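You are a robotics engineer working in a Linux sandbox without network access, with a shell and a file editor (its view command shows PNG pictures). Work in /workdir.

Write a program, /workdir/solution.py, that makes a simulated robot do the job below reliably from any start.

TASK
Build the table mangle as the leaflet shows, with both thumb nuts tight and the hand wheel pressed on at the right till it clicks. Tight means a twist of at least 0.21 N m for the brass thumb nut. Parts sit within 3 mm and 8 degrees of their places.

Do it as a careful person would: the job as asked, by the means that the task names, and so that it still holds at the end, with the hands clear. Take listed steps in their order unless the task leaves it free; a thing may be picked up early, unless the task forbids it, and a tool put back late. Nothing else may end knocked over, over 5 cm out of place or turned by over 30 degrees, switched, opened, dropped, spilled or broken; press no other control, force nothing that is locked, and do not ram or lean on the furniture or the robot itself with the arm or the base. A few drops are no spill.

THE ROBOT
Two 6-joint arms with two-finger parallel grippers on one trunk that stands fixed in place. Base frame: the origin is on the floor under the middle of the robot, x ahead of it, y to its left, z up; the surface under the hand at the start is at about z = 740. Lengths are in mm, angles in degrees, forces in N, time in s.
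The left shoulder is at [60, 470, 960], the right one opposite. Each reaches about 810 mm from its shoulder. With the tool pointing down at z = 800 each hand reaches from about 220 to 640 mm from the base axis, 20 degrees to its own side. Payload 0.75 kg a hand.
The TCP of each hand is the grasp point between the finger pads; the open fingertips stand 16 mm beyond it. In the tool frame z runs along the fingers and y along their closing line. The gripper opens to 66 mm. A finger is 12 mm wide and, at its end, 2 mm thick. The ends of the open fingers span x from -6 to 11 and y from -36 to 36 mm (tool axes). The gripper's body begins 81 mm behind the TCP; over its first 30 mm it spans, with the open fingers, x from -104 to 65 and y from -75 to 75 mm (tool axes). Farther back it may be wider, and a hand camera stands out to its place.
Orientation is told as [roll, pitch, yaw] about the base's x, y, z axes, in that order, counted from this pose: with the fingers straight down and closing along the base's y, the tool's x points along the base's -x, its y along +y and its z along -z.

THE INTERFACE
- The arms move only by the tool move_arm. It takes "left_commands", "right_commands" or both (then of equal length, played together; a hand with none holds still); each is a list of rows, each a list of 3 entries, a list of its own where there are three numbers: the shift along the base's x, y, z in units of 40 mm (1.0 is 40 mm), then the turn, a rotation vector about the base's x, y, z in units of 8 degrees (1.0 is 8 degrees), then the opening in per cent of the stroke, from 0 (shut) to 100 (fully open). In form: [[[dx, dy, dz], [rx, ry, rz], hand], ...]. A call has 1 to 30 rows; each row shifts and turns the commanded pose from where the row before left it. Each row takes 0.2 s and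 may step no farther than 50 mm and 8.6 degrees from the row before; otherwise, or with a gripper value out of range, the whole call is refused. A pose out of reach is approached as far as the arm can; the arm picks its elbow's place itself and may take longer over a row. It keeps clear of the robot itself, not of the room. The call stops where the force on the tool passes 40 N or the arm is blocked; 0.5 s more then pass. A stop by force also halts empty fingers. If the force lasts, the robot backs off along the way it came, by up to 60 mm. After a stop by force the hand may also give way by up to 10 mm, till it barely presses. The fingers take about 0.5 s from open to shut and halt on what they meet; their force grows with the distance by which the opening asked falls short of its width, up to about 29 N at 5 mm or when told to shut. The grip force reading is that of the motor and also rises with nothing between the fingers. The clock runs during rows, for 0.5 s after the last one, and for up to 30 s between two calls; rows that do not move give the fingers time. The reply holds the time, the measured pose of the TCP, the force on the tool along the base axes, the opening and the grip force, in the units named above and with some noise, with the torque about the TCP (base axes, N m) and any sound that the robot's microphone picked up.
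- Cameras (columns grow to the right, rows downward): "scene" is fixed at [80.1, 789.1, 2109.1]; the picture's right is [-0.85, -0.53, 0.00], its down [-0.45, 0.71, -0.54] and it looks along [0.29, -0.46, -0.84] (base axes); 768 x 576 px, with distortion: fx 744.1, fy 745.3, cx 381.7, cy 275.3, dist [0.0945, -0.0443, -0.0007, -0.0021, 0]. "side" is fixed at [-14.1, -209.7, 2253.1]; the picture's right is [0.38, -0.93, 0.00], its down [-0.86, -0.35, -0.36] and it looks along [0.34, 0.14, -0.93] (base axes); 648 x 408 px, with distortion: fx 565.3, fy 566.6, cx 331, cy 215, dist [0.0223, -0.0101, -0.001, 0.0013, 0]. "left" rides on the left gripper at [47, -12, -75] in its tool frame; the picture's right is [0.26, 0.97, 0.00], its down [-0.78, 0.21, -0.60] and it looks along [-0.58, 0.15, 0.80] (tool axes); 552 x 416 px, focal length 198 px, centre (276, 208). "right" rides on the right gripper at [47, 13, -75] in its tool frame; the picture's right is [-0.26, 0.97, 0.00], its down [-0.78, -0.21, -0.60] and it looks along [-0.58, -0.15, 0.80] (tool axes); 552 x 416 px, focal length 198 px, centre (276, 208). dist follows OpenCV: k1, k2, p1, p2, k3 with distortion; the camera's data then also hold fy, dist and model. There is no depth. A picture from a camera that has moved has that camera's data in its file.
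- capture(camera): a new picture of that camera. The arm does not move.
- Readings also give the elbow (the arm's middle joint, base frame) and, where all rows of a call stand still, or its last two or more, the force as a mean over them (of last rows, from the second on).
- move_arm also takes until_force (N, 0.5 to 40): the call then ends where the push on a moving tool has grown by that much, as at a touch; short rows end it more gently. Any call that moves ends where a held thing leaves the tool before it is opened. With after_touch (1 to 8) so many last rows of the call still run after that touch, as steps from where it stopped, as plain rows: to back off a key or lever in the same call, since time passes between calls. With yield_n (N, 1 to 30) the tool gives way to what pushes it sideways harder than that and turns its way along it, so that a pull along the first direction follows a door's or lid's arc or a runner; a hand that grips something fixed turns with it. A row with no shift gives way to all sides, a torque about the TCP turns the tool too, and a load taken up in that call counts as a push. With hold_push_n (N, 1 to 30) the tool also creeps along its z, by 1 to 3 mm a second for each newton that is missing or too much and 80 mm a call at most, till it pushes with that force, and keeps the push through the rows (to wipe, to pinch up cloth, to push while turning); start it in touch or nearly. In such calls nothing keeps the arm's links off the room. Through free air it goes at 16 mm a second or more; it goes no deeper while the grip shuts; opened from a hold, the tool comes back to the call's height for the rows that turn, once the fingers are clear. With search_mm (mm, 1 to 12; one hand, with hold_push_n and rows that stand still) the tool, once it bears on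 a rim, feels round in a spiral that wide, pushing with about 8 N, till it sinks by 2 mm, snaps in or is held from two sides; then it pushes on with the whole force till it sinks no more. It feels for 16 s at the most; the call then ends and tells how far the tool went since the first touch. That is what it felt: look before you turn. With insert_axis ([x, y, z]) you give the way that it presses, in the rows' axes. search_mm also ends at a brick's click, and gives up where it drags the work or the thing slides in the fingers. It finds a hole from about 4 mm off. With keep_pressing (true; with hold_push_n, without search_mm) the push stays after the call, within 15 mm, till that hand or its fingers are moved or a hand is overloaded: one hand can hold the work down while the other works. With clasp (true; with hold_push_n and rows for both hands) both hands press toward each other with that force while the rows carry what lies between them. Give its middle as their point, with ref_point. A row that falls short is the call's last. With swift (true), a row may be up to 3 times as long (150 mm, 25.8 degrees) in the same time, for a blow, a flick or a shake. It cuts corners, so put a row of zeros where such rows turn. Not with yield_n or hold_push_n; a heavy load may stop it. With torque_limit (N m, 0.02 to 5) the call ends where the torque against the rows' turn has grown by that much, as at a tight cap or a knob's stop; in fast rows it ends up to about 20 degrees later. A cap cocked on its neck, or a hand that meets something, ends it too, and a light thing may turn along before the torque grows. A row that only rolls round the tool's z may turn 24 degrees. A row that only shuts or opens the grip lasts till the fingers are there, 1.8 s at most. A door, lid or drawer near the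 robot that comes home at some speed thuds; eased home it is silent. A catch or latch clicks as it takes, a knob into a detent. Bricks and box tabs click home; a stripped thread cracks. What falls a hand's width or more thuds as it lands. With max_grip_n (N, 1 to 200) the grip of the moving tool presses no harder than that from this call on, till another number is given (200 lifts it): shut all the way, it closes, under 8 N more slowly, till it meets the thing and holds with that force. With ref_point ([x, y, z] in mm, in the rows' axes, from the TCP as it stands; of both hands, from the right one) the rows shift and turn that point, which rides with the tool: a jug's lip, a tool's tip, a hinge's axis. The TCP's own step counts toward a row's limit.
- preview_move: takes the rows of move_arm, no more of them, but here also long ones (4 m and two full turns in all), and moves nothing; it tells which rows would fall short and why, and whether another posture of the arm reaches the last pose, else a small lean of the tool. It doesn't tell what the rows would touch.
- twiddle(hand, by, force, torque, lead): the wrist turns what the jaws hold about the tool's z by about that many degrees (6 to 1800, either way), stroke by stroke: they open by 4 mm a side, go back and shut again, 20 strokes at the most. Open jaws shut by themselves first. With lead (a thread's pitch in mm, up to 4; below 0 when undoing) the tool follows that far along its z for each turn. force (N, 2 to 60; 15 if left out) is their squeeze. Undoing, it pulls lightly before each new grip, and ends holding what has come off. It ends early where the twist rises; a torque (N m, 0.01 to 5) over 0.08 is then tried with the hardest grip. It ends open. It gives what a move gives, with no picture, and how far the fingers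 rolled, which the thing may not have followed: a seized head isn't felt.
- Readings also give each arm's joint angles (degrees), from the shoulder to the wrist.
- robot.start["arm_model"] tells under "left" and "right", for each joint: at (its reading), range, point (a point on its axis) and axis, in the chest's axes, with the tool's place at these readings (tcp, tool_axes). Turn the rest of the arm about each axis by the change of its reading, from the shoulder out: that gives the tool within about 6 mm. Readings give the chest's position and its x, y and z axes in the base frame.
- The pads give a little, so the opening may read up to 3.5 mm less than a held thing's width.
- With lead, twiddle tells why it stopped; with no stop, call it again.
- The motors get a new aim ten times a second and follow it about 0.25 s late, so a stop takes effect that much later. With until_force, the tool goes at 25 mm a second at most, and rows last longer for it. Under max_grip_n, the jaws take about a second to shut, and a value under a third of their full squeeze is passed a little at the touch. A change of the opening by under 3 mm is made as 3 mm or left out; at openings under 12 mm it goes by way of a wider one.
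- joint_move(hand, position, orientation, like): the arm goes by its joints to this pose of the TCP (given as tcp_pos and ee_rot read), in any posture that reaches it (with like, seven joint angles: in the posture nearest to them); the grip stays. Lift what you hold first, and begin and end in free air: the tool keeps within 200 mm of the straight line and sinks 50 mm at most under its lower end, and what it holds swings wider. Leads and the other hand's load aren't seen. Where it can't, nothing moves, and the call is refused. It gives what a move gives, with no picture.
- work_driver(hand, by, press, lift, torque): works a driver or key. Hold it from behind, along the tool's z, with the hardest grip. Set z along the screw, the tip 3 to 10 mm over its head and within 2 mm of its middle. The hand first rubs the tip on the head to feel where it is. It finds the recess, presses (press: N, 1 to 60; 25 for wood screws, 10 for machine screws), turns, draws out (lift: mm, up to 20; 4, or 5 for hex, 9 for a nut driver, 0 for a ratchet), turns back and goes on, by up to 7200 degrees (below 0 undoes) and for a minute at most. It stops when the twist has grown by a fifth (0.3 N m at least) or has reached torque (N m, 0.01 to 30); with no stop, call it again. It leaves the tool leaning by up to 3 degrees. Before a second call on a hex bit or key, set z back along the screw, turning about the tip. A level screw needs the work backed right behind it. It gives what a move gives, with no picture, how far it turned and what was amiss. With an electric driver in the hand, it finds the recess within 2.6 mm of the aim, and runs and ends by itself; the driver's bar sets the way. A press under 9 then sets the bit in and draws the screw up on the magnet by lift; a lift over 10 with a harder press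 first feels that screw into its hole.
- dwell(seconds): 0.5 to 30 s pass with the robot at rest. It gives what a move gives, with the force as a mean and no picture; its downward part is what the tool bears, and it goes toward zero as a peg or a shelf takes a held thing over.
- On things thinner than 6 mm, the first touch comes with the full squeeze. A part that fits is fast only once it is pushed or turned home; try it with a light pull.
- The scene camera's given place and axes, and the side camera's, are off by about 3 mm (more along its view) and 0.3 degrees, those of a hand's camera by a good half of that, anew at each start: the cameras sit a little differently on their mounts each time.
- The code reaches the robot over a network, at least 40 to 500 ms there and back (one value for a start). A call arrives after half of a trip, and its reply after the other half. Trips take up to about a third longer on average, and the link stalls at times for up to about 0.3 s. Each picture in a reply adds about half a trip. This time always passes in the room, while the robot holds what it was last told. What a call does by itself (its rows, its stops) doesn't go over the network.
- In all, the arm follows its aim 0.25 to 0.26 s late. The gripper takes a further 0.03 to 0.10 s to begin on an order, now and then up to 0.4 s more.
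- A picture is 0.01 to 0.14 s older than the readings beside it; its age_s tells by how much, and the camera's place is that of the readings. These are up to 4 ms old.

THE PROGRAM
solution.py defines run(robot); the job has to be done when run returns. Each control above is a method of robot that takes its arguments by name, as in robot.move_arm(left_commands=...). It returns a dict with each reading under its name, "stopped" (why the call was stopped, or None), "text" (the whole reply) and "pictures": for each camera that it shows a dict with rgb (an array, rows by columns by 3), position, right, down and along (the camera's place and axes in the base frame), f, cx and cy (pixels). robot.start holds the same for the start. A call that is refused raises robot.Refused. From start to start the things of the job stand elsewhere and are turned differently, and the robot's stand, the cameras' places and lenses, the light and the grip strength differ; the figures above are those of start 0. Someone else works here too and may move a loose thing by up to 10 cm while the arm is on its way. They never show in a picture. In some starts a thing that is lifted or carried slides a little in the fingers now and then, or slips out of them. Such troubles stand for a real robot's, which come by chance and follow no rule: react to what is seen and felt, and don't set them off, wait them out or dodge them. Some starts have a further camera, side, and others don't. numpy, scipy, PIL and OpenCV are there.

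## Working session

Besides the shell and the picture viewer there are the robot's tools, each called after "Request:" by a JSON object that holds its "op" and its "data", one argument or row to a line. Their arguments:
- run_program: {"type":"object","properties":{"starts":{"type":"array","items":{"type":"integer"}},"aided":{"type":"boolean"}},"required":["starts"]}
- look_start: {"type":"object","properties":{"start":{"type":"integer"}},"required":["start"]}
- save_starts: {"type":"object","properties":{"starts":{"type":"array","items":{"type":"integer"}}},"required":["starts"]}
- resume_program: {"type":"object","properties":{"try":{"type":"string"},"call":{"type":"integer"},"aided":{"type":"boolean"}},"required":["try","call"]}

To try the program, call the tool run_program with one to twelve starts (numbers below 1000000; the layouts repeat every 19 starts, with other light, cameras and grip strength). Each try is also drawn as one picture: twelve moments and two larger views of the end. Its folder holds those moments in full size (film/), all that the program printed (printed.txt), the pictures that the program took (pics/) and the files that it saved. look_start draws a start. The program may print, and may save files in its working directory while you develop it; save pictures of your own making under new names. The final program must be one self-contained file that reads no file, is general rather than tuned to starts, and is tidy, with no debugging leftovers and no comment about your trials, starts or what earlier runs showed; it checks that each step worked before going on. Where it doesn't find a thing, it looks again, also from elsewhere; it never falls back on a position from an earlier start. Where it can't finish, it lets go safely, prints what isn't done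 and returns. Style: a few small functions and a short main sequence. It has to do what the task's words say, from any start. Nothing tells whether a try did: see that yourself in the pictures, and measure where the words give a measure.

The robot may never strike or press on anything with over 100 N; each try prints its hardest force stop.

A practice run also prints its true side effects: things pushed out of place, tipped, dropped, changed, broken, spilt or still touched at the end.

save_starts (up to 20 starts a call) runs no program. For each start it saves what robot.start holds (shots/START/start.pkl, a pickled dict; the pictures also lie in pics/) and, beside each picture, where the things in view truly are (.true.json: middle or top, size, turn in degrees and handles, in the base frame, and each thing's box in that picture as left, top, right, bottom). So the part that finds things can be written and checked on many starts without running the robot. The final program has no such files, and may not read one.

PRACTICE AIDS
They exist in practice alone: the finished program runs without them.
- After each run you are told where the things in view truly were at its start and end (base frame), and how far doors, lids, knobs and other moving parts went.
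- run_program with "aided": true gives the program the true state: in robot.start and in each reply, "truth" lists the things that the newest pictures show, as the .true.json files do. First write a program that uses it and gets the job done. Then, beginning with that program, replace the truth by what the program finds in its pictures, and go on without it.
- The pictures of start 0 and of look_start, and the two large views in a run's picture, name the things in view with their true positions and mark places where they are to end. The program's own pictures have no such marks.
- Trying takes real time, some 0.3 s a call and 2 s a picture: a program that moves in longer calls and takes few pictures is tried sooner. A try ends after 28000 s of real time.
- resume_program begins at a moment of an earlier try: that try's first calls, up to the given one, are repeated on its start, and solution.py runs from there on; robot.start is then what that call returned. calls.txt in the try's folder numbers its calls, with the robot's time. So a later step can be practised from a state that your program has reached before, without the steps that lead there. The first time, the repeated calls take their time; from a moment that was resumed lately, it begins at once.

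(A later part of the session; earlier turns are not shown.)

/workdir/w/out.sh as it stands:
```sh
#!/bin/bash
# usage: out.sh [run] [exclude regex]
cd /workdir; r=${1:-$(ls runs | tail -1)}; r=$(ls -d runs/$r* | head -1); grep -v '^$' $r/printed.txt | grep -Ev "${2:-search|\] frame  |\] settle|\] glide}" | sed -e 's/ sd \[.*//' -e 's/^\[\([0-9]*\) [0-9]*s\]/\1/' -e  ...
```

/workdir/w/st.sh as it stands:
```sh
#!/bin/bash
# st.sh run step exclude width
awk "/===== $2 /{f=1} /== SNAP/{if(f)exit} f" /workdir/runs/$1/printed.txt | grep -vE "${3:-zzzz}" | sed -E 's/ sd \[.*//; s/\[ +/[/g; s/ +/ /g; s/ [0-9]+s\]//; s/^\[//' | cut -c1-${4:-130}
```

```bash
cd /workdir; python w/sum.py 052 | cut -c1-900 | uniq; w/out.sh 052_start72 'search|\] frame  |\] settle|\] glide|approach|slide|nudge' 170 | head -70
```

```text
052_start63 L6 | 0@93 T P lt17^ s56 | 1@154 T lt54v* s67 | 2@233 T lt54^ s71 | 3@290 T <304 stopped in row 4 (left hand): the held thing left the tool> 
   !the left arm was stopped in row 4 (left hand): the held thing left the tool; the commanded pose is now the mea
   
   !the top bar slipped out of the fingers
   T lt36^ <326 stopped in row 1 (left hand): the held thing left the tool> 
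   !the left arm was stopped in row 1 (left hand): the held thing left the tool; the commanded pose is now the mea
   
   !the top bar slipped out of the fingers
   T lt24^ S T lt66^ s65 | 4@422 S T lt40^ s81 | 5@489 T L T lt54^* s60 | 6@581 T lt30^ s66 | 7@623 T rt54v* s67 | 8@712 T lt30^ s72 | 9@762 T lt48v s65 | 10@812 T rt54^ s68 s66 tw=0.41 | 11@931 T L T lt30^ s76 s70 tw=0.32 | 12@1078 T P rt90^* s76 | 13@1189 T rt75v** <1321 snap> s62 push=30.0 ALL DONE 
   !cpu 414 calls 1333
052_start72 L15 | 0@118 T P <135 stopped (right hand): the held thing left the tool> 
   !the right arm was stopped (right hand): the held thing left the tool; the commanded pose is now the measured o
   
   !the drip pan slipped out of the fingers
   
   !no way to bring the drip pan to its place
   
   !no way to bring the drip pan to its place
   T 
   !the drip pan was not where it had been
   
   !no way to bring the drip pan to its place
   
   !no way to bring the drip pan to its place
   FAILED the drip pan is not in its place 
   !cpu 146 calls 182
6 sight left 0.62 4 1
9 sight left 0.7 2 2
13 sight left 0.66 2 3
16 sight left 0.72 2 4
25 sight left 0.7 2 5
30 sight left 0.66 2 6
35 sight left 0.7 2 7
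42 sight left 0.69 2 8
47 sight left 0.68 2 9
54 sight right 0.69 2 10
67 sight right 0.69 2 11
70 sight right 0.69 2 12
75 sight right 0.67 2 13
79 sight right 0.68 2 14
82 sight right 0.66 2 15
85 sight right 0.68 2 16
93 sight right 0.67 2 17
98 sight right 0.75 2 18
98 frame [637.1 99.5 740.8 0. 0. 0.1] 18 [array([-0.9, 0. , -0.5, 2.8, 1.4, 5.5, -0.6, -0.6, -1.1, -0.1, 0.2, 0.1, 0.2, 1.1, -1.2]), array([ 0.3, 0. , -0.3, -0.5, 0.9, 1.
118 == SNAP 0
118 ===== 0 drip pan 0
118 take:r c1.3 w1 t54 az88v L30 z1
126 loose drip pan right 0.48 183 [-0.7 -0.7 0.3 -0.2 -0.2 -0.2]
128 loose drip pan right 0.51 165 [-0.4 -0.2 0.3 -0. 0. 0.2]
130 width 2.3 1.2 30.9 [ 0.4 0.4 0.7 0.2 -0.1 0.1]
131 held drip pan right 0.34 64 [ 0.1 0. -0.1 0.3 0. 0.4]
133 held drip pan right 0.53 49 [ 0. -0.1 0. -0.1 -0. -0. ]
133 pass:r c0.8 w1 t37 az91v L35 z281 >pass:l c0.5 w1 t48 az-15^ L39 z281
135 EVENT None stopped (right hand): the held thing left the tool; the commanded pose is now the measured one
the right arm was stopped (right hand): the held thing left the tool; the commanded pose is now the measured one
the drip pan slipped out of the fingers
no way to bring the drip pan to its place
no way to bring the drip pan to its place
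162 take:r c1.5 w1 t54 az100v L10 z1
168 loose drip pan right 0.31 118 [ 1.2 -4.3 -0.9 0.4 -0.1 3.3]
the drip pan was not where it had been
no way to bring the drip pan to its place
no way to bring the drip pan to its place
182 FAILED the drip pan is not in its place
182 == SNAP 100
cpu 146 calls 182
```

View /workdir/runs/052_start72/film.png

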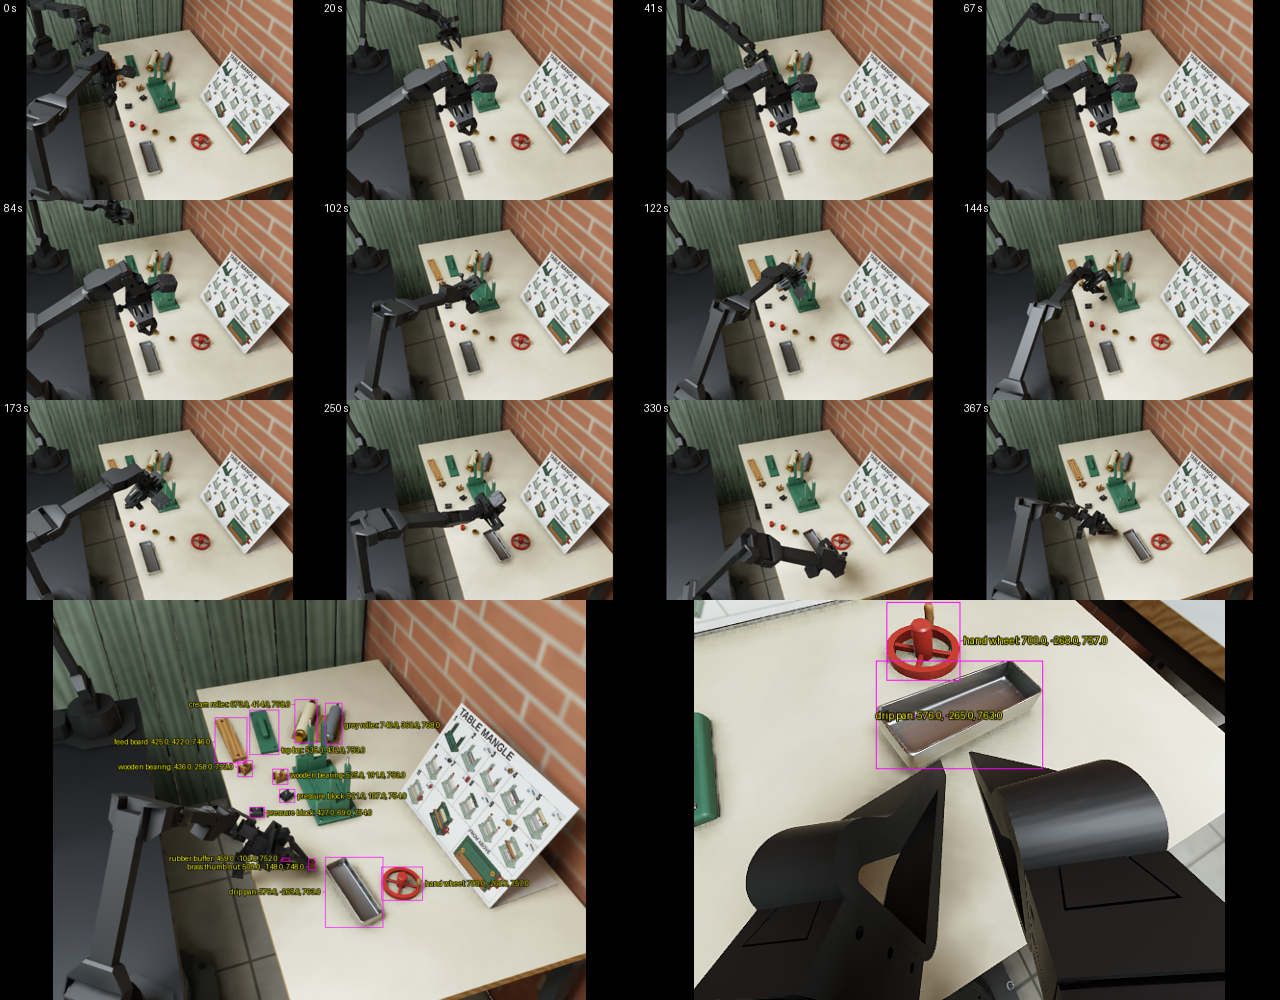

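```bash
cd /workdir; cat src/j_find.py; sed -n '/^class Fit/,$p' src/e_vision.py
```

```text
# ---------------------------------------------------------------- finding the parts

ROUGHLY_LYING, LYING = np.array([5, 5, 1.5, 0.4, 0.4, 8]), np.array([2.5, 2.5, 1.5, 0.4, 0.4, 4])


def fit_lying(part, pose, views, others, doubt):
    """Fits a part that lies on the table, also turned in the ways that look much alike."""
    body = Body(part.shape, pose)
    fit = best_fit(body, views, others, doubt, shift(*body.middle()))
    if len(part.look_alikes) > 1:
        bodies = [Body(part.shape, fit.pose @ T) for T in part.look_alikes]
        body = max(bodies, key=lambda body: sum(evidence(body, view, others) for view in views))
        fit = Fit(body, views, others, ROUGHLY_LYING, shift(*body.middle()), (3, 3, 2, 2))
    return fit


def overlaps(body, others):
    twins = [other for other in others if other.shape is body.shape]
    return (gaps(body.shape, body.pose[None], others)[0] < -3
            or any(norm(twin.middle() - body.middle()) < 18 for twin in twins))


def search(cell, part, views, rest, places):
    """Fits of the part, lying so, at those of the places where the views show its colour best; with merits, best first."""
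    others, fits = cell.things() + [Body(LEAFLET_ZONE, cell.frame.pose)], []
    found = [(colour, pose, view) for view in views for colour, pose in spot(view, part.shape, rest, places, others)]
    found.sort(key=lambda item: -item[0])
    yaws = (0, 90, 180, 270) if rest[2, 2] < 0.99 else (0, 90) if part.shape in (BEARING, BLOCK) else (0,)
    for colour, pose, view in found[:6]:
        if colour > found[0][0] - 0.25 and all(norm(pose[:3, 3] - fit.pose[:3, 3]) > 6 for _, fit in fits):
            near = [v for v in views if v is view or v.shows(carry(pose, part.shape.skin(10)), others).mean() > 0.6]
            for yaw in yaws:
                fit = fit_lying(part, pose @ inv(rest) @ turn(Z, yaw) @ rest, near, cell.things(), ROUGHLY_LYING)
                fit.pose[2, 3] = cell.table.pose[2, 3] + rest[2, 3]
                fits.append(((fit.score + 0.3 * colour) / part.clearness, fit))
    fits = sorted([(merit, fit) for merit, fit in fits if not overlaps(fit.body, cell.things())], key=lambda pair: -pair[0])
    cell.note('search', part, fits)
    return fits


def table_places(cell, part):
    step = max(3, part.shape.radius / 14)
    x, y = np.meshgrid(np.arange(-270, 300, step), np.arange(-640, 640, step))
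    return carry(cell.table.pose, np.dstack([x, y, 0 * x]))


def arm_for(cell, y):
    """The arm that is nearer to y, with the other one out of its way."""
    arm = cell.arms['left' if y > 30 else 'right']
    cell.park(cell.other(arm))
    return arm


def rest_under(cell, roller):
    """The pose of the rest, which holds both rollers side by side."""
    axis, middle = roller.pose[:3, 1], roller.pose[:3, 3]
    pose = shift(*middle[:2], cell.table.pose[2, 3]) @ turn(Z, np.degrees(np.arctan2(-axis[0], axis[1])))
    return pose @ shift(-42.2 * np.sign(pose[0, 0]))


def find_parts(cell):
    """Takes stock of the table; looks again from elsewhere for what is missing."""
    views = []
    for tour in ((-250, -50, 150, 400), (480, 280, 0, -170), (-320, -100, 100, 340)):
        views += [cell.overview(arm_for(cell, y), y) for y in tour]
        for part in [part for part in cell.parts if part.pose is None]:
            fits = search(cell, part, views, part.rests[0], table_places(cell, part))
            if fits and fits[0][0] > 0.68:
                part.pose = fits[0][1].pose
                if part.shape is GREY_ROLLER:
                    cell.rest.pose = cell.rest_home = rest_under(cell, part)
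        if all(part.pose is not None for part in cell.parts):
            cell.unseen = [Body(LEAFLET_ZONE, cell.frame.pose)]
            return
    raise Trouble('not found: ' + ', '.join(part.name for part in cell.parts if part.pose is None))


def inspect(cell, part, guess):
    """Looks from near by whether the part lies about where the guess does, in any way; if so, takes that for its pose."""
    arm, points = arm_for(cell, guess.middle()[1]), carry(guess.pose, part.shape.skin(10))
    views = [cell.go_look(arm, points, part.shape.radius + np.array([110, 190]), steepest=a, flattest=b)
             for a, b in ((85, 55), (45, 25))]
    places = table_places(cell, part)
    places = places[None, norm((places - guess.middle())[..., :2], axis=2) < 15 + part.shape.radius]
    fits = [fit for rest in part.rests for _, fit in search(cell, part, views, rest, places)]
    best = max(fits, key=lambda fit: fit.score + 0.01 * fit.pose[2, 2], default=None)
    if best and best.score > 0.5 * part.clearness:
        part.pose = best.pose


def find_again(cell, part):
    """Looks for a part that has gone, first around where it was last seen."""
    views, tried = [], []
    for offset in (0, -90, 90, -200, 200, -400, 400):
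        y = int(np.clip(part.last_seen[1] + offset, -330, 480))
        views.append(cell.overview(arm_for(cell, y), y))
        for merit, fit in search(cell, part, views[-2:], part.rests[0], table_places(cell, part)):
            if merit > max(0.7 - 0.07 * len(views), 0.45) and all(norm(fit.body.middle() - place) > 20 for place in tried):
                tried.append(fit.body.middle())
                with contextlib.suppress(NoWay):
                    inspect(cell, part, fit.body)
                if part.pose is not None:
                    return
    raise Trouble(f'the {part.name} was not found')
class Fit:
    """Moves a body so that its edges meet those in the views.

    doubt tells how far it may be off in shift and turn, along the axes of the pose pivot."""

    def __init__(self, body, views, others, doubt, pivot, reaches=(3, 2, 2), step=np.zeros(6)):
        self.pivot, self.step = pivot, step
        self.body = Body(body.shape, pivot @ pose_of(step) @ inv(pivot) @ body.pose)
        self.prior = self.weight = np.diag(1 / np.maximum(doubt, 1e-3) ** 2)
        self.expected, self.score = 0, 0
        for reach in reaches:
            matches = [m for m in (self.match(view, others, reach) for view in views) if m]
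            for _ in range(3):
                self.improve(matches, reach)
                self.body.pose = self.pivot @ pose_of(self.step) @ inv(self.pivot) @ body.pose
            self.expected = sum(m[4] for m in matches)
            self.met = sum((abs(self.misses(*m[:4])) < reach / 2).sum() for m in matches)
            self.score = self.met / (self.expected + 10)
        self.pose = self.body.pose

    def match(self, view, others, reach):
        points, pixels, normals, inner = outline(view, self.body, others, reach)
        if len(points) > 5:
            offset, found = find_edges(view, pixels, normals, inner, reach)
            return view, points[found], normals[found], (pixels + offset[:, None] * normals)[found], len(points)

    def misses(self, view, points, normals, targets):
        return ((targets - view.pixels(carry(self.body.pose, points))) * normals).sum(1)

    def improve(self, matches, reach):
        """One robust Gauss-Newton step."""
        self.weight, pull = self.prior.copy(), -self.prior @ self.step
        for view, points, normals, targets, count in matches:
            miss, world = self.misses(view, points, normals, targets), carry(self.body.pose, points)
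            local = carry(inv(view.pose), world)
            slope = np.c_[normals, -(normals * local[:, :2]).sum(1) / local[:, 2]] * view.focal / local[:, 2:]
            slope = slope @ view.pose[:3, :3].T @ self.pivot[:3, :3]
            J = np.c_[slope, np.radians(np.cross(carry(inv(self.pivot), world) - self.step[:3], slope))]
            w = 1 / (1 + (miss / (0.3 * reach)) ** 2) / (0.3 * reach) ** 2 / max(1, count / 40)
            self.weight += J.T @ (J * w[:, None])
            pull += J.T @ (miss * w)
        self.step = self.step + np.linalg.solve(self.weight, pull)


def best_fit(body, views, others, doubt, pivot, reaches=(3, 3, 2, 2)):
    """Like Fit, but begun from the most promising of many trial steps."""
    random, starts = np.random.default_rng(0), [np.zeros(6)]
    outlines = [(view, *outline(view, body, others, 3)) for view in views]
    outlines = [(view, *(a[::len(a) // 120 + 1] for a in arrays)) for view, *arrays in outlines if len(arrays[0]) > 5]

    def merit(steps):
        poses, total = pivot @ pose_of(steps) @ inv(pivot) @ body.pose, -0.004 * ((steps / doubt) ** 2).sum(1)
        for view, points, _, normals, inner in outlines:
            within, beyond = (view.pixels(carry(poses, points)) + s * normals for s in (-1.8, 1.8))
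            fit = np.tanh(norm(np.sqrt(sample(view.rgb, within)) - np.sqrt(sample(view.rgb, beyond)), axis=2) / 2)
            for colour in set(inner) & set(COLOURS):
                a, b = (sample(view.share(colour), pixels[:, inner == colour]) for pixels in (within, beyond))
                fit[:, inner == colour] += 0.7 * (a - b) + 0.3 * a
            total += fit.mean(1) / len(outlines)
        return total

    steps = random.normal(size=(1500, 6)) * doubt
    steps = steps[np.argsort(-merit(steps))[:25]]
    for scale in (0.25, 0.1):
        trials = steps[:, None] + random.normal(size=(len(steps), 40, 6)) * doubt * scale
        merits = merit(trials.reshape(-1, 6)).reshape(len(steps), -1)
        steps = trials[np.arange(len(steps)), merits.argmax(1)][np.argsort(-merits.max(1))]
    for step in steps:
        if len(starts) < 4 and all(norm((step - start) / doubt) > 0.8 for start in starts[1:]):
            starts.append(step)
    fits = [Fit(body, views, others, doubt, pivot, reaches, step) for step in starts]
    return max(fits, key=lambda fit: fit.score + 0.5 * merit(fit.step[None])[0])


def cautious_fit(body, views, others, usual, wide, pivot, reaches=(3, 2, 2)):
    """A fit within the usual doubt, unless one within the wide doubt is clearly better."""
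    near, far = Fit(body, views, others, usual, pivot, reaches), best_fit(body, views, others, wide, pivot, reaches)
    return far if far.score > 1.15 * near.score and far.met > 1.15 * near.met + 6 else near


def cover(body, view, doubt, random):
    """The camera's pose, up to far off the view's, at which the body's outline encloses its colour best."""
    colour, steps = body.shape.colours[0], np.zeros((1, 6))
    points, _, normals, inner = outline(view, body, [], 3)
    chosen = random.permutation(np.flatnonzero(inner == colour))[:200]
    if len(chosen) < 20:
        return view.pose
    points, normals = carry(inv(view.pose) @ body.pose, points[chosen]), normals[chosen]
    for scale, blur, keep in ((1, 5, 100), (0.3, 3.5, 40), (0.15, 2.5, 15), (0.07, 1.5, 1)):
        steps = steps[random.integers(len(steps), size=3000)] + random.normal(size=(3000, 6)) * doubt * scale
        share, pixels = cv2.GaussianBlur(view.share(colour), (0, 0), blur), view.pixels(carry(view.pose @ pose_of(steps), points))
        merit = (sample(share, pixels - blur * normals) - sample(share, pixels + blur * normals)).mean(1)
        steps = steps[np.argsort(0.002 * ((steps / doubt) ** 2).sum(1) - merit)[:keep]]
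    return view.pose @ inv(pose_of(steps[0]))


def evidence(body, view, others):
    """How many more of the body's edges and colours the view shows than chance would."""
    _, pixels, normals, inner = outline(view, body, others, 2)
    if not len(pixels):
        return 0
    offset, found = find_edges(view, pixels, normals, inner, 2)
    shares = [sample(view.share(colour), (pixels - 1.2 * normals)[None, inner == colour])
              for colour in set(inner) & set(COLOURS)]
    return (found & (abs(offset) < 1.3)).sum() - 0.35 * len(pixels) + sum((share - 0.5).sum() for share in shares)


def plan_view(shape, rest):
    """Points on top of the resting shape that have its main colour, and points around it."""
    body, corners = Body(shape, rest), carry(rest, shape.corners)
    low, high = corners.min(0), corners.max(0)
    spacing, margin = np.prod((high - low)[:2]) ** 0.5 / 8, 0.3 * high[2] + 2
    axes = [np.arange(a - margin - spacing, b + margin + 2 * spacing, spacing) for a, b in zip(low[:2], high[:2])]
    grid = np.array(list(itertools.product(*[a - a.mean() + m for a, m in zip(axes, (low + high) / 2)], [0])))
    eye = np.array([0, 0, 1e5])
    depth, colour, _ = body.cast(eye, grid - eye)
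    distance = norm(grid[:, None] - grid[colour != ''], axis=2).min(1)
    inside = colour == shape.colours[0]
    ring = grid[(distance > margin + spacing / 2) & (distance <= margin + 1.5 * spacing)]
    return eye + depth[inside, None] * (grid[inside] - eye), ring + [0, 0, high[2] / 2]


def spot(view, shape, rest, places, others):
    """Poses on the table at which the resting shape would cover its colour best, with that measure."""
    share, (inside, ring) = view.share(shape.colours[0]), plan_view(shape, rest)
    anchor = inside[norm(inside - inside.mean(0), axis=1).argmin()]
    places = places + [0, 0, anchor[2]]
    places = places[sample(share, view.pixels(places)) > 0.4]
    places = places[view.shows(places, others)]
    for body in others:
        places = places[body.shape.gap(carry(inv(body.pose), places), 10) > 6]
    if not len(places):
        return []
    turns = turn(Z, np.arange(0, 360, 15 if shape.radius < 70 else 7.5)) @ shift(*-anchor)
    scores = np.array([sample(share, view.pixels(places[:, None] + carry(T, inside))).mean(1)
                       - sample(share, view.pixels(places[:, None] + carry(T, ring))).mean(1) for T in turns])
    found = []
    while len(found) < 3 and scores.max() > 0.25:
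        k, i = np.unravel_index(scores.argmax(), scores.shape)
        found.append((scores[k, i], shift(*places[i]) @ turns[k] @ rest))
        scores[:, norm(places - places[i], axis=1) < shape.radius] = 0
    return found
```

```bash
cd /workdir; w/out.sh 052_start72 '\] frame  |\] settle|\] glide|approach|slide|nudge|sight' 170 | sed -n '/EVENT/,$p'; w/st.sh 052_start63 3 'search|\] frame  |settle|glide|approach|slide |nudge' 150 | head -40
```

```text
135 EVENT None stopped (right hand): the held thing left the tool; the commanded pose is now the measured one
the right arm was stopped (right hand): the held thing left the tool; the commanded pose is now the measured one
the drip pan slipped out of the fingers
142 search drip pan [0.73] 0.37 [ 591.7 -263. 740.8 -0. -0. -174.7]
147 search drip pan [0.85, 0.77] 0.4 [ 577.5 -266.6 740.8 0.2 -0. -172.4]
147 search drip pan [0.68, 0.67, 0.43, 0.42] 0.32 [ 562.2 -289.9 769.5 -66.7 -89.9 -100.3]
147 search drip pan [0.86, 0.86, 0.86, 0.84] 0.42 [ 578.4 -266. 764.3 -179.7 0. -172.4]
no way to bring the drip pan to its place
150 search drip pan [0.78] 0.4 [ 584.6 -262.6 740.8 -0. -0. -176.3]
154 search drip pan [0.78] 0.34 [ 574.5 -263. 740.8 -0. 0.1 10.9]
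154 search drip pan [0.62, 0.51, 0.47] 0.25 [ 568.9 -278.7 769.5 40.9 -89.9 146.6]
154 search drip pan [0.82, 0.8, 0.47] 0.38 [ 575.3 -263.4 764.3 -180. -0. 10.4]
no way to bring the drip pan to its place
158 search drip pan [0.93] 0.5 [ 580.2 -266.4 740.8 0.1 -0.1 8.4]
162 search drip pan [0.86, 0.83] 0.4 [ 572.1 -257.7 740.8 0.2 -0. -169.6]
162 search drip pan [0.64, 0.54] 0.27 [ 563. -286.9 769.5 -76.3 -89.8 -89.7]
162 search drip pan [0.78, 0.78, 0.77, 0.71] 0.36 [ 574.3 -256.8 764.3 -179.8 0. -171.1]
162 take:r c1.5 w1 t54 az100v L10 z1
168 loose drip pan right 0.31 118 [ 1.2 -4.3 -0.9 0.4 -0.1 3.3]
the drip pan was not where it had been
171 search drip pan [0.89] 0.47 [ 580.5 -264. 740.8 0.1 -0.1 8.2]
175 search drip pan [0.89] 0.43 [ 578.8 -263.7 740.8 0.1 -0.2 -172.5]
175 search drip pan [0.63, 0.57, 0.42] 0.29 [ 590.7 -273.8 769.5 -165.3 -89.9 171.7]
175 search drip pan [0.89, 0.88, 0.47] 0.45 [ 579.7 -265. 764.3 -179.8 -0. -173.1]
no way to bring the drip pan to its place
178 search drip pan [0.74] 0.36 [ 585.6 -262.9 740.8 -0. 0. -176.1]
182 search drip pan [0.74, 0.45] 0.37 [ 583.6 -268.5 740.8 0.2 -0.3 6.2]
182 search drip pan [0.44, 0.42, 0.39, 0.37] 0.19 [ 564.3 -246.5 769.5 174. -89.9 82.7]
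182 search drip pan [0.75, 0.72, 0.67, 0.67] 0.4 [ 582. -269.2 764.3 179.8 0.1 -173. ]
no way to bring the drip pan to its place
182 FAILED the drip pan is not in its place
182 == SNAP 100
cpu 146 calls 182
290 ===== 3 grey roller 0
290 rest step [-100. 55. 0. 0. 0. 0.] ['top bar']
290 take:l c0.7 w16 t24 az63^ L25 z-0
297 loose top bar left 0.82 177 [-1.7 1.3 1. -0. -0.1 0.2]
299 loose top bar left 0.73 150 [-0.2 0. 0.2 -0. -0.1 -0. ]
302 width 15.8 16.0 29.4 [-1. -0.3 -1.5 -0.1 0.2 -0.1]
303 held top bar left 0.72 125 [0. -0.3 0. -0.3 0.1 -0.1]
304 EVENT None stopped in row 4 (left hand): the held thing left the tool; the commanded pose is now the measured one
the left arm was stopped in row 4 (left hand): the held thing left the tool; the commanded pose is now the measured one
the top bar slipped out of the fingers
313 rest step [-100. 55. 0. 0. 0. 0.] ['top bar']
313 take:l c0.7 w16 t24 az64^ L25 z-0
318 loose top bar left 0.84 180 [0. -0.4 1.3 -0.2 -0.1 0.1]
320 loose top bar left 0.71 144 [0. 0.4 0.3 -0.1 -0.1 -0.1]
322 width 15.6 16.0 29.2 [0.9 0.3 1.2 -0.5 -0.2 0.1]
323 held top bar left 0.78 135 [0. -0.3 0.1 -0.4 0.1 -0.2]
325 held top bar left 0.35 36 [-1. 0.8 3.6 -1. -11.6 -1.6]
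325 put:l c0.6 w16 t36 az66^ L32 z-0
326 EVENT None stopped in row 1 (left hand): the held thing left the tool; the commanded pose is now the measured one
the left arm was stopped in row 1 (left hand): the held thing left the tool; the commanded pose is now the measured one
the top bar slipped out of the fingers
334 rest step [-100. 55. 0. 0. 0. 0.] ['top bar']
334 take:l c0.7 w16 t24 az64^ L25 z-0
340 loose top bar left 0.85 183 [-0.6 0.1 0.5 0. -0.2 -0.1]
342 loose top bar left 0.77 157 [0.2 -0.1 0.5 -0.1 -0.1 0. ]
344 width 15.8 16.0 29.0 [-0.4 -0.2 -0.3 -0.1 0.1 0. ]
345 held top bar left 0.71 123 [0. -0.6 -0. -0.7 0.2 -0.3]
347 held top bar left 0.81 123 [-0. -0. 0. -0.1 -0. -0. ]
347 put:l c0.5 w16 t24 az65^ L32 z-0
352 held top bar left 0.80 121 [-0. 0. -0. -0. -0. -0.]
354 lay [2.5 0.3 1.6 0.4 -0.6 -0.1]
357 slide:l c1.2 w40 t43 az-53v L8 z28
364 loose cream roller left 0.84 218 [-2.7 1.7 2. 0.3 0.1 -0.3]
366 loose cream roller left 0.75 166 [-0.3 0.1 -0.2 -0.1 0. 0.1]
368 width 39.4 40 29.0 [-1.5 -1. -0.2 0.2 0.4 -0.2]
369 held cream roller left 0.53 105 [-0.3 -0.1 0.2 0.2 -0.1 -0.4]
370 slid [-101.2 50.8 0.1 0.4 0. -0.5] [-100. 55. 0. 0. 0. 0.] [7.4 -2.5 2.9]
372 take:l c2.0 w40 t24 az-22^ L17 z28
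389 loose grey roller left 0.84 98 [0. -0.1 0.2 -0. -0. -0. ]
392 loose grey roller left 0.84 93 [0.1 -0. -0. -0.1 -0. 0. ]
```

```bash
cd /workdir; for d in runs/0{3,4,5}*; do n=$(grep -c "EVENT.*left the tool" $d/printed.txt 2>/dev/null); w=$(grep -c "\] width" $d/printed.txt 2>/dev/null); [ "${w:-0}" -gt 0 ] && { echo -n "$(basename $d) g$w:"; awk '/\] width/{g++} /\] loose/{p=$4$5} /EVENT.*left the tool/{printf " [g%d %s]",g,p}' $d/printed.txt; echo -n " | "; }; done; echo; sed -n 1,246p src/h_cell.py
```

```text
032_start20 g3: | 033_start20 g2: | 034_start20 g1: | 036_start20 g1: | 038_start20 g1: | 039_start20 g1: | 041_start20 g1: | 042_start22 g2: | 042_start27 g14: | 042_start28 g12: [g11 topbar] | 042_start29 g15: [g14 thumbnut] | 042_start32 g11: | 042_start36 g15: | 044_start45 g7: [g3 topbar] | 046_start38 g20: | 047_start39 g17: | 047_start40 g19: | 047_start41 g19: | 047_start42 g3: | 047_start44 g14: | 047_start46 g12: | 047_start47 g17: | 047_start48 g9: | 047_start50 g22: | 047_start52 g20: | 047_start53 g1: | 048_start62 g10: | 049_start62 g9: | 050_start62 g21: | 051_start62 g1: | 052_start63 g23: [g5 topbar] [g6 topbar] | 052_start72 g1: [g1 drippan] | 
# ---------------------------------------------------------------- the work cell

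PARKED = np.array([0, -10, 75, 0, 100, 0.0])
ERROR_DOUBT = np.array([1.3, 0.7, 0.7, 3.5, 1.8, 4, 1.2, 1.2, 2.2, 0.15, 0.15, 0.15, 2.2, 2.2, 1.5])
SIGHT_DOUBT, GUESS_DOUBT = np.repeat([0.5, 0.15], 3), np.repeat([18, 4], 3)


class Cell:
    """Both arms and what is known of the things around them."""

    def __init__(self, robot):
        self.robot, self.random = robot, np.random.default_rng(0)
        self.arms = {hand: Arm(robot, hand) for hand in SIDE}
        self.frame, self.table, self.leaflet, self.rest = Body(FRAME), Body(TABLE), Body(LEAFLET), Body(REST)
        self.parts, self.sightings, self.unseen, self.rest_home = make_parts(), [], [], None

    def note(self, *_):
        pass

    def other(self, arm):
        return self.arms['left' if arm.hand == 'right' else 'right']

    def holder(self, part):
        return next((arm for arm in self.arms.values() if arm.load is part), None)

    def things(self, *without):
        """The bodies on the table whose place is known."""
        for arm in self.arms.values():
            if arm.load:
                arm.load.pose = arm.load_pose()
        bodies = [self.frame, self.leaflet, self.rest, *self.parts]
        return [body for body in bodies if body.pose is not None and body not in without]

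    def screens(self, arm, *without):
        """The bodies that may hide something from the arm's camera."""
        return self.things(*without) + self.other(arm).bodies()

    def room(self, arm, q, width=None, far=25, with_other=True):
        """Least distance of the arm and its load from all else, for each row of joint angles."""
        pieces = arm.pieces(q, arm.width if width is None else width)
        fixed = self.things(arm.load) + [self.table, PLATFORM] + self.unseen
        others = self.other(arm).bodies() if with_other else []
        least = [gaps(shape, poses, fixed, spacing, far) for shape, poses, spacing in pieces]
        least += [gaps(shape, poses, others, 25, far + 15) - 15 for shape, poses, _ in pieces]
        if arm.load:
            carried = arm.tool(q) @ arm.load.in_tool
            least.append(gaps(arm.load.shape, carried, fixed + others, 5, far))
            least.append(gaps(arm.load.shape, inv(pieces[1][1]) @ carried, [Body(FORE_LINK, np.eye(4))], 12, far))
        return np.min(least, axis=0)

    def is_free(self, arm, a, b, margin):
        """Whether the arm keeps its distance on the straight way between two rows of joint angles."""
        q = fill_in([a, *stages(a, b)], 14)
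        if b[1] < a[1] - 1 and arm.strain(q).max() > max(MOST_STRAIN, arm.strain(a) + 0.03):
            return False
        need = min(margin, self.room(arm, q[[0, -1]], far=margin + 3).min() - 2)
        return all((self.room(arm, q[k::4], far=margin + 1) > need).all() for k in range(min(4, len(q))))

    def way_out(self, arm, q, margin):
        """Joint angles at which the arm has more room, the tool having gone straight there from q."""
        tool, start = arm.tool(q), self.room(arm, q[None], far=margin)[0]
        if start >= margin:
            return q
        usual = np.array([[0, 0, 1], -tool[:3, 2]])
        directions = unit(np.vstack([usual, usual.mean(0) + 0.5 * self.random.normal(size=(30, 3))]))
        tools = np.tile(tool, (len(directions), 17, 1, 1))
        tools[..., :3, 3] += directions[:, None] * np.arange(0, 170, 10)[:, None]
        ways = arm.joints(tools, q[4])
        room = self.room(arm, np.nan_to_num(ways).reshape(-1, 6), far=margin).reshape(len(ways), -1)
        fine = (room > start - 1) & (leeway(ways) > min(leeway(q) - 1, 2))
        merit = room - np.cumsum(np.where(fine, 0.1 + 1 / np.maximum(room, 1), np.inf), axis=1)
        return ways[np.unravel_index(merit.argmax(), merit.shape)]

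    def corners(self, arm, start, goal, margin):
        """The corners of a free way between two rows of joint angles."""
        outs, ins = [start], [goal]
        if self.is_free(arm, start, goal, margin):
            return ins
        for k in range(60):
            for known, end in ((outs, start), (ins, goal)):
                q = self.raised(end, k)
                if self.room(arm, q[None], far=margin)[0] >= margin and self.is_free(arm, end, q, margin):
                    known.append(q)
                    if self.is_free(arm, outs[-1], ins[-1], margin):
                        return outs[1:][-1:] + ins[1:][-1:] + [goal]
        raise NoWay(f'no free way for the {arm.hand} arm')

    def travel(self, arm, goal, margin=20):
        """Takes the arm to the joint angles: straight out of a tight place, and straight into one."""
        if np.isnan(goal).any():
            raise NoWay(f'the {arm.hand} arm cannot reach that far')
        arm.drift = np.eye(4)
        start, end = (self.way_out(arm, q, margin + 2) for q in (arm.q, goal))
        corners = self.corners(arm, start, end, margin)
        if abs(start - arm.q).max() > 0.1:
            arm.glide(arm.tool(start), 14)
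        for a, b in itertools.pairwise([start, *corners]):
            for q in stages(a, b):
                arm.swing(q)
        if abs(end - goal).max() > 0.1:
            arm.glide(arm.tool(goal), 14)

    def raised(self, q, k):
        """Joint angles above and behind q; farther off and more random as k grows."""
        lift = 6 + 3 * min(k, 8)
        q = q + [0, -lift, 0.3 * lift, 0, 0, 0] + self.random.normal(size=6) * min(max(k - 2, 0), 15)
        q[4] = np.clip(q[4], -95, 115) if abs(q[4]) > 12 else np.copysign(12, q[4])
        return np.clip(q, [-100, -55, 20, -165, -95, -165], [100, 68, 150, 165, 115, 165])

    def park(self, arm):
        if abs(arm.q - PARKED).max() > 8:
            self.travel(arm, PARKED)

    def viewpoints(self, arm, target, distances, count=1500, steepest=85, flattest=25):
        """Joint angles at which the camera looks at the target point from about those distances."""
        u = self.random.uniform
        aim = turn(Z, u(0, 360, count)) @ turn(Y, 90 + u(flattest, steepest, count))
        aim[:, :3, 3] = target - aim[:, :3, 2] * u(*distances, (count, 1))
        cameras = aim @ turn(Z, u(0, 360, count)) @ turn(X, u(-25, -5, count))
        q = arm.joints(cameras @ inv(arm.camera_in_tool()), 1)
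        return q[leeway(q) > 4]

    def go_look(self, arm, points, distances, cost=None, margin=25, without=(), **limits):
        """Moves the camera to where it sees most of the points, and takes a picture."""
        q = self.viewpoints(arm, points.mean(0), distances, **limits)
        costs = cost(q) if cost else norm((q - arm.q) * [1.5, 1.5, 1, 0.7, 0.7, 0.5], axis=1) / 400
        order = np.argsort(costs)[:120]
        order = order[self.room(arm, q[order], far=margin + 1) > margin][:25]
        if not len(order):
            raise NoWay(f'no place for the {arm.hand} camera to look from')
        screens = self.screens(arm, *without)
        best = min(order, key=lambda i: costs[i] - Camera(arm, arm.tool(q[i])).shows(points, screens).mean())
        self.travel(arm, q[best], min(margin, 15 + margin / 2))
        return self.look(arm)

    def look(self, arm):
        """Takes a picture, once the arm has come to rest."""
        for _ in range(5):
            view = View(arm, self.robot.capture(camera=arm.hand)['pictures'][arm.hand])
            if norm((view.as_read - arm.mount)[:3, 3]) < 0.7:
                break
            arm.read(self.robot.dwell(seconds=1))
        arm.mount = stepped(arm.mount, 0.1 * step_between(arm.mount, view.as_read))
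        arm.table_tone = view.balance(self.table.pose, arm.table_tone)
        return view

    def register(self, view, rough=False):
        """Corrects the view's pose by the frame's edges in it."""
        given = self.frame, [view], self.screens(self.arms[view.hand], self.frame)
        if rough:
            fit = Fit(*given, GUESS_DOUBT, view.pose, (8, 6, 4, 3, 3, 2, 2))
        else:
            fit = cautious_fit(*given, 1.5 * SIGHT_DOUBT, 2 * SIGHT_DOUBT, view.pose)
        view.pose = self.frame.pose @ inv(fit.pose) @ view.pose
        return fit

    def calibrate(self):
        """Finds the arms' errors and the frame's pose that best explain all sightings of the frame."""
        def misses(x):
            frame = shift(*x[:3]) @ turn(Z, x[3])
            errors = dict(zip(self.arms, x[4:].reshape(2, -1)))
            out = [root @ step_between(np.eye(4), seen @ inv(frame) @ view.pose_with(errors[view.hand]))
                   for view, seen, root in self.sightings]
            return np.concatenate([*out, [x[2] - 740], x[4:] / np.tile(ERROR_DOUBT, 2)])

        pose = self.frame.pose
        x = np.r_[pose[:3, 3], step_between(np.eye(4), pose)[5], np.ravel([a.errors for a in self.arms.values()])]
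        for loss in ('linear', 'soft_l1'):
            x = least_squares(misses, x, loss=loss, f_scale=2, max_nfev=5, x_scale='jac').x
        self.frame.pose = shift(*x[:3]) @ turn(Z, x[3])
        self.table.pose = self.frame.pose
        for arm, errors in zip(self.arms.values(), x[4:].reshape(2, -1)):
            arm.errors = errors

    def sight_frame(self, view):
        """Adds a picture of the frame to the calibration, if two fits from different guesses agree."""
        guess, fits = view.pose, []
        for k in range(10):
            view.pose = fits[-1][2] if k % 2 else guess
            view.pose = cover(self.frame, view, GUESS_DOUBT * (1 + k / 8), self.random)
            fit = self.register(view, rough=True)
            fits = sorted([*fits, (fit.score, k, view.pose, fit)])
            if k and fits[-2][0] > 0.52 and norm(step_between(fits[-1][2], fits[-2][2]) / SIGHT_DOUBT) < 2:
                _, _, view.pose, fit = fits[-1]
                root = np.linalg.cholesky(inv(inv(fit.weight) + np.diag(SIGHT_DOUBT ** 2))).T
                self.sightings.append((view, inv(view.pose) @ self.frame.pose, root))
                self.calibrate()
                break
        self.note('sight', view.hand, round(fits[-1][0], 2), len(fits), len(self.sightings))

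    def spot_frame(self, views):
        """First guess of the frame's pose: where its shape covers the most green."""
        places = np.array(list(itertools.product(range(450, 760, 10), range(-150, 300, 10), [740])))
        points = FRAME.skin(25)
        ring = carry(shift(-10), box(-90, 90, -155, 155, 0, 0))
        ring = np.vstack([np.linspace(ring[a], ring[b], 12) for a, b in ((0, 2), (2, 6), (6, 4), (4, 0))])
        green = sum(sign * sample(view.share('green'), view.pixels(places[:, None] + cloud)).mean(1)
                    for view in views for sign, cloud in ((1, points), (-1, ring)))
        self.frame.pose = self.table.pose = shift(*places[green.argmax()])
        return green.max() / len(views)

    def survey_frame(self, arm):
        """Looks at the frame in postures that differ as much as they can; from afar till the arm's errors are known."""
        points, been = carry(self.frame.pose, FRAME.skin(25)), [arm.q]

        def sameness(q):
            spread = norm((q[:, None] - np.array(been)) * [2, 1.5, 1, 0.8, 1, 0.5], axis=2)
            return -np.minimum(spread.min(1), 110) / 150 + spread[:, -1] / 800

        for _ in range(16):
            known = sum(view.hand == arm.hand for view, _, _ in self.sightings)
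            if known > 8:
                return
            margin = max(35, 80 - 13 * known)
            self.sight_frame(self.go_look(arm, points, (130 + 1.5 * margin, 270 + margin), sameness, margin, [self.frame]))
            been.append(arm.q)
        raise Trouble(f'the {arm.hand} camera does not show the frame clearly')

    def overview(self, arm, y):
        """A picture of the table around y, from high above its near edge."""
        points = np.array(list(itertools.product(range(380, 760, 60), range(y - 150, y + 151, 50), [760])))

        def slant(q):
            eye = (arm.tool(q) @ arm.camera_in_tool())[:, :3, 3]
            return norm(eye[:, :2] - [420, y], axis=1) / 600 + norm(q - arm.q, axis=1) / 1200
        return self.go_look(arm, points, (370, 450), slant, flattest=50)

    def find_frame(self):
        """Finds the frame and learns from it how far the arms' readings are off."""
        self.table.pose = shift(590, 0, 740)
        self.unseen = [Body(Shape(any=[box(330, 900, -600, 700, 700, 950), box(720, 999, -600, 700, 700, 1050)]), np.eye(4))]
        left, right = self.arms.values()
        self.park(right)
        views = []
        for y in (100, 0, 200, 300):
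            views.append(self.overview(left, y))
            self.spot_frame(views)
            self.sight_frame(views[-1])
            if self.sightings:
                break
        else:
            raise Trouble('the frame was not found')
        self.unseen = [Body(shape, self.frame.pose) for shape in (Shape(any=[box(-260, 300, -600, 600, 0, 50)]), LEAFLET_ZONE)]
        self.survey_frame(left)
        self.park(left)
        self.survey_frame(right)
```

```bash
cd /workdir; for r in 042_start28 044_start45 042_start29; do echo $r; grep -B9 -A1 "EVENT.*left the tool" runs/$r/printed.txt | grep -vE '\] frame |settle|glide' | sed -E 's/ sd \[.*//; s/\[ +/[/g; s/ +/ /g' | cut -c1-150; done; cat src/d_models.py | grep -n -A4 "^BAR"; grep -h "width 1[56]\.[0-9] 16" runs/04[2-9]*/printed.txt runs/05*/printed.txt | sed -E 's/\[ +/[/g; s/ +/ /g'; grep -h -B8 "width 1[56]\.[0-9] 16" runs/04[2-9]*/printed.txt runs/05*/printed.txt | grep take | cut -c1-70
```

```text
042_start28
[551 665s] take:l c0.7 w16 t42 az-92v L28 z0
[557 672s] loose top bar left 0.63 149 [0.9 1.6 0.6 0.2 -0.3 -0.2]
[559 674s] loose top bar left 0.48 96 [-0.4 -0.2 0.2 0.1 0. 0. ]
[561 676s] width 15.6 16.0 33.1 [0.9 -0.2 0.5 0.2 -0.3 0. ]
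[563 677s] held top bar left 0.66 95 [-2.6 -1.1 2.3 -0.6 0.3 0.6]
[563 677s] put:l c1.9 w16 t42 az-91v L8 z166
[564 680s] EVENT None stopped (left hand): the held thing left the tool; the commanded pose is now the measured one
the left arm was stopped (left hand): the held thing left the tool; the commanded pose is now the measured one
044_start45
[206 299s] take:l c0.8 w16 t24 az-121^ L17 z1
[215 315s] loose top bar left 0.88 189 [0.1 -0.2 0.1 0.2 0.2 -0. ]
[217 317s] loose top bar left 0.75 152 [0.1 -0.1 -0.2 0.1 0. 0. ]
[220 321s] width 15.6 16.0 32.9 [-0. -0.6 -0.3 -0. -0.1 -0.1]
[222 322s] held top bar left 0.80 139 [-0.1 -0.4 -0. -0.9 -0.1 -0.4]
[222 322s] put:l c0.5 w16 t24 az61^ L31 z1
[227 331s] EVENT None stopped (left hand): the held thing left the tool; the commanded pose is now the measured one
the left arm was stopped (left hand): the held thing left the tool; the commanded pose is now the measured one
042_start29
[813 1281s] loose thumb nut left 0.76 68 [-0.1 9.1 -0.5 -0.1 -0. -3.4]
the thumb nut lies otherwise than was thought
[813 1281s] take:l c1.3 w27 t30 az-84^ L20 z0
[821 1293s] loose thumb nut left 0.68 64 [0. -0.6 -0.9 -0. 0. 0.4]
[823 1295s] loose thumb nut left 0.68 60 [-0.3 0.1 -1. -0. 0. 0.6]
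[825 1297s] width 26.6 27 33.3 [-1. -0. -0.6 0. 0.2 -0.2]
[826 1299s] EVENT None stopped in row 4 (left hand): the held thing left the tool; the commanded pose is now the measured one
the left arm was stopped in row 4 (left hand): the held thing left the tool; the commanded pose is now the measured one
56:BAR = Shape(1, green=[box(-28.1, 28.1, -111.9, 111.9, 0, 8.1), box(-8, 8, -47, 47, 8.1, 25.5)],
57-            hole=[rod(3.6, 0, 8.1, -19.5, 95), rod(3.6, 0, 8.1, 19.5, -95)])
58-NUT = Shape(0.6, brass=[rod(7.85, 0, 6.2), rod(13.4, 6.2, 17.1)], hole=[rod(3, 0, 17.1)])
59-BOARD = Shape(1, wood=[box(-21, 21, -110.2, 110.2, 0, 11.8)], hole=mirrored(rod(4.6, 0, 11.8, 0, 95), Y))
60-RIM = np.vstack([carry(turn(Z, a), box(37, 46.3, 0, 0, 0, 9.5)) for a in (0, 22.5)])
[585 659s] width 15.6 16.0 33.2 [1.1 -0.3 1.1 -0.1 -0.2 0.3]
[561 676s] width 15.6 16.0 33.1 [0.9 -0.2 0.5 0.2 -0.3 0. ]
[579 696s] width 15.6 16.0 33.0 [0.5 -0.5 0.6 0.2 -0.1 0.1]
[548 672s] width 15.5 16.0 32.8 [-0. -0.6 0.4 0.2 -0.1 -0.1]
[795 853s] width 15.6 16.0 33.2 [0.9 0.1 0.9 0.1 -0.3 0.1]
[579 882s] width 15.5 16.0 32.9 [-0.7 0.9 -0.3 0.1 -0. 0.1]
[220 321s] width 15.6 16.0 32.9 [-0. -0.6 -0.3 -0. -0.1 -0.1]
[292 406s] width 15.6 16.0 32.3 [0.1 1.1 0.5 0.1 -0. 0. ]
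[644 875s] width 15.6 16.0 33.0 [-0.4 -0.5 -1.5 -0.4 -0.1 0.1]
[492 677s] width 15.7 16.0 32.7 [-0.9 -0.9 0.1 -0. 0. -0.1]
[698 1088s] width 15.6 16.0 33.4 [-0.3 -0.2 -0.4 0. 0.2 0.1]
[543 733s] width 15.7 16.0 32.8 [-0.6 -0.2 -0.5 -0. 0.4 0.1]
[1099 1252s] width 15.7 16.0 32.9 [-0.1 0.7 0.3 -0.3 0.1 0. ]
[635 859s] width 15.7 16.0 32.9 [0.1 0.5 -1.2 0.1 -0.2 -0.1]
[578 888s] width 15.6 16.0 33.2 [0.1 -0. -0.3 0.1 -0. 0.2]
[630 826s] width 15.6 16.0 32.5 [1. -0.1 -0. -0.2 -0.2 -0.3]
[272 382s] width 15.6 16.0 33.3 [-0.3 -1.3 -0.5 0.1 0.1 -0.2]
[754 947s] width 15.6 16.0 33.5 [-0.4 0.7 -1.2 0.1 0.2 0. ]
[738 1046s] width 15.7 16.0 32.5 [0.5 -1.3 -0.8 -0.2 0.1 -0. ]
[302 428s] width 15.8 16.0 29.4 [-1. -0.3 -1.5 -0.1 0.2 -0.1]
[322 463s] width 15.6 16.0 29.2 [0.9 0.3 1.2 -0.5 -0.2 0.1]
[344 498s] width 15.8 16.0 29.0 [-0.4 -0.2 -0.3 -0.1 0.1 0. ]
[776 1096s] width 15.8 16.0 29.0 [-0.5 0.1 0.8 0.1 -0.2 0.1]
[572 644s] take:l c0.7 w16 t42 az86v L27 z1
[551 665s] take:l c0.7 w16 t42 az-92v L28 z0
[570 685s] take:l c0.7 w16 t42 az-89v L27 z-1
[536 658s] take:l c0.8 w16 t48 az-96v L23 z1
[784 841s] take:l c0.8 w16 t48 az-91v L23 z0
[568 866s] take:l c0.8 w16 t48 az-93v L26 z0
[206 299s] take:l c0.8 w16 t24 az-121^ L17 z1
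[278 387s] take:l c0.7 w16 t24 az70^ L27 z-1
[629 857s] take:l c0.7 w16 t42 az70v L29 z-1
[481 663s] take:l c0.7 w16 t24 az-91^ L31 z-0
[687 1074s] take:l c0.8 w16 t48 az-85v L24 z0
[530 719s] take:l c0.7 w16 t42 az-90v L29 z1
[1088 1236s] take:l c0.8 w16 t24 az63^ L25 z-2
[625 848s] take:l c0.7 w16 t42 az-94v L27 z-1
[567 875s] take:l c0.7 w16 t42 az-93v L28 z0
[615 808s] take:l c0.9 w16 t48 az71v L21 z-1
[255 360s] take:l c0.7 w16 t24 az-74^ L29 z0
[737 928s] take:l c0.8 w16 t48 az106v L21 z0
[726 1029s] take:l c0.9 w16 t54 az-85v L18 z1
[290 409s] take:l c0.7 w16 t24 az63^ L25 z-0
[313 440s] take:l c0.7 w16 t24 az64^ L25 z-0
[334 475s] take:l c0.7 w16 t24 az64^ L25 z-0
[762 1076s] take:l c0.8 w16 t48 az64v L28 z-0
```

```bash
cd /workdir; ls runs/052_start63/ | head -50 | tr '\n' ' '; ls runs/052_start63/pics | sed -n 1,400p | tr '\n' ' ' | cut -c1-1500; sed -n 300,306p runs/052_start63/calls.txt | cut -c1-300; sed -n 322,328p runs/052_start63/calls.txt | cut -c1-200
```

```text
calls.txt film film.png fits.pkl log.pkl pics printed.txt sheet_0.jpg sheet_1.jpg sheet_10.jpg sheet_11.jpg sheet_12.jpg sheet_13.jpg sheet_2.jpg sheet_3.jpg sheet_3b.jpg sheet_4.jpg sheet_5.jpg sheet_6.jpg sheet_7.jpg sheet_8.jpg sheet_9.jpg snap_0.pkl snap_1.pkl snap_10.pkl snap_11.pkl snap_12.pkl snap_13.pkl snap_2.pkl snap_3.pkl snap_4.pkl snap_5.pkl snap_6.pkl snap_7.pkl snap_8.pkl snap_9.pkl solution.py 000_left.json 000_left.png 000_right.json 000_right.png 000_scene.json 000_scene.png 000_side.json 000_side.png 005_left.json 005_left.png 011_left.json 011_left.png 017_left.json 017_left.png 021_left.json 021_left.png 025_left.json 025_left.png 029_left.json 029_left.png 039_left.json 039_left.png 045_left.json 045_left.png 053_left.json 053_left.png 059_right.json 059_right.png 063_right.json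 063_right.png 067_right.json 067_right.png 069_right.json 069_right.png 073_right.json 073_right.png 082_right.json 082_right.png 085_right.json 085_right.png 091_right.json 091_right.png 094_right.json 094_right.png 098_right.json 098_right.png 1007_right.json 1007_right.png 1010_right.json 1010_right.png 1013_right.json 1013_right.png 1015_right.json 1015_right.png 101_right.json 101_right.png 1023_right.json 1023_right.png 1025_right.json 1025_right.png 103_right.json 103_right.png 1040_left.json 1040_left.png 1044_left.json 1044_left.png 1047_left.json 1047_left.png 1049_left.json 1049_left.png 1053_left.json 1053_left.png 1056_left.json 1056_left.png 1066_left.json 1066_left.png 1068_left.json 1068_left.png 1072_left.json 1072_left.png 109_left.json 109_left.png 111_left.json 111_left.png 113_left.json 113_left.png 1146_left.json 1146_left.png 1152_left.json 1152_left.png 1154_left.json 1154_left.png 1157_left.json 1157_left.png 1159_left.json 1159_left.png 115_left.json 115_left.png 1168_left.json 1168_left.png 1178_right.json 1178_right.png 1180_right.json 1180_right.png 1182_r
300 426.1 s move_arm
301 427.1 s move_arm
302 428.4 s move_arm
303 428.6 s capture
304 430.4 s move_arm
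305 431.5 s move_arm
306 433.2 s joint_move
322 463.3 s move_arm
323 463.5 s capture
324 465.2 s move_arm
325 465.4 s capture
326 466.8 s move_arm
327 467.9 s move_arm
328 469.2 s joint_move
```

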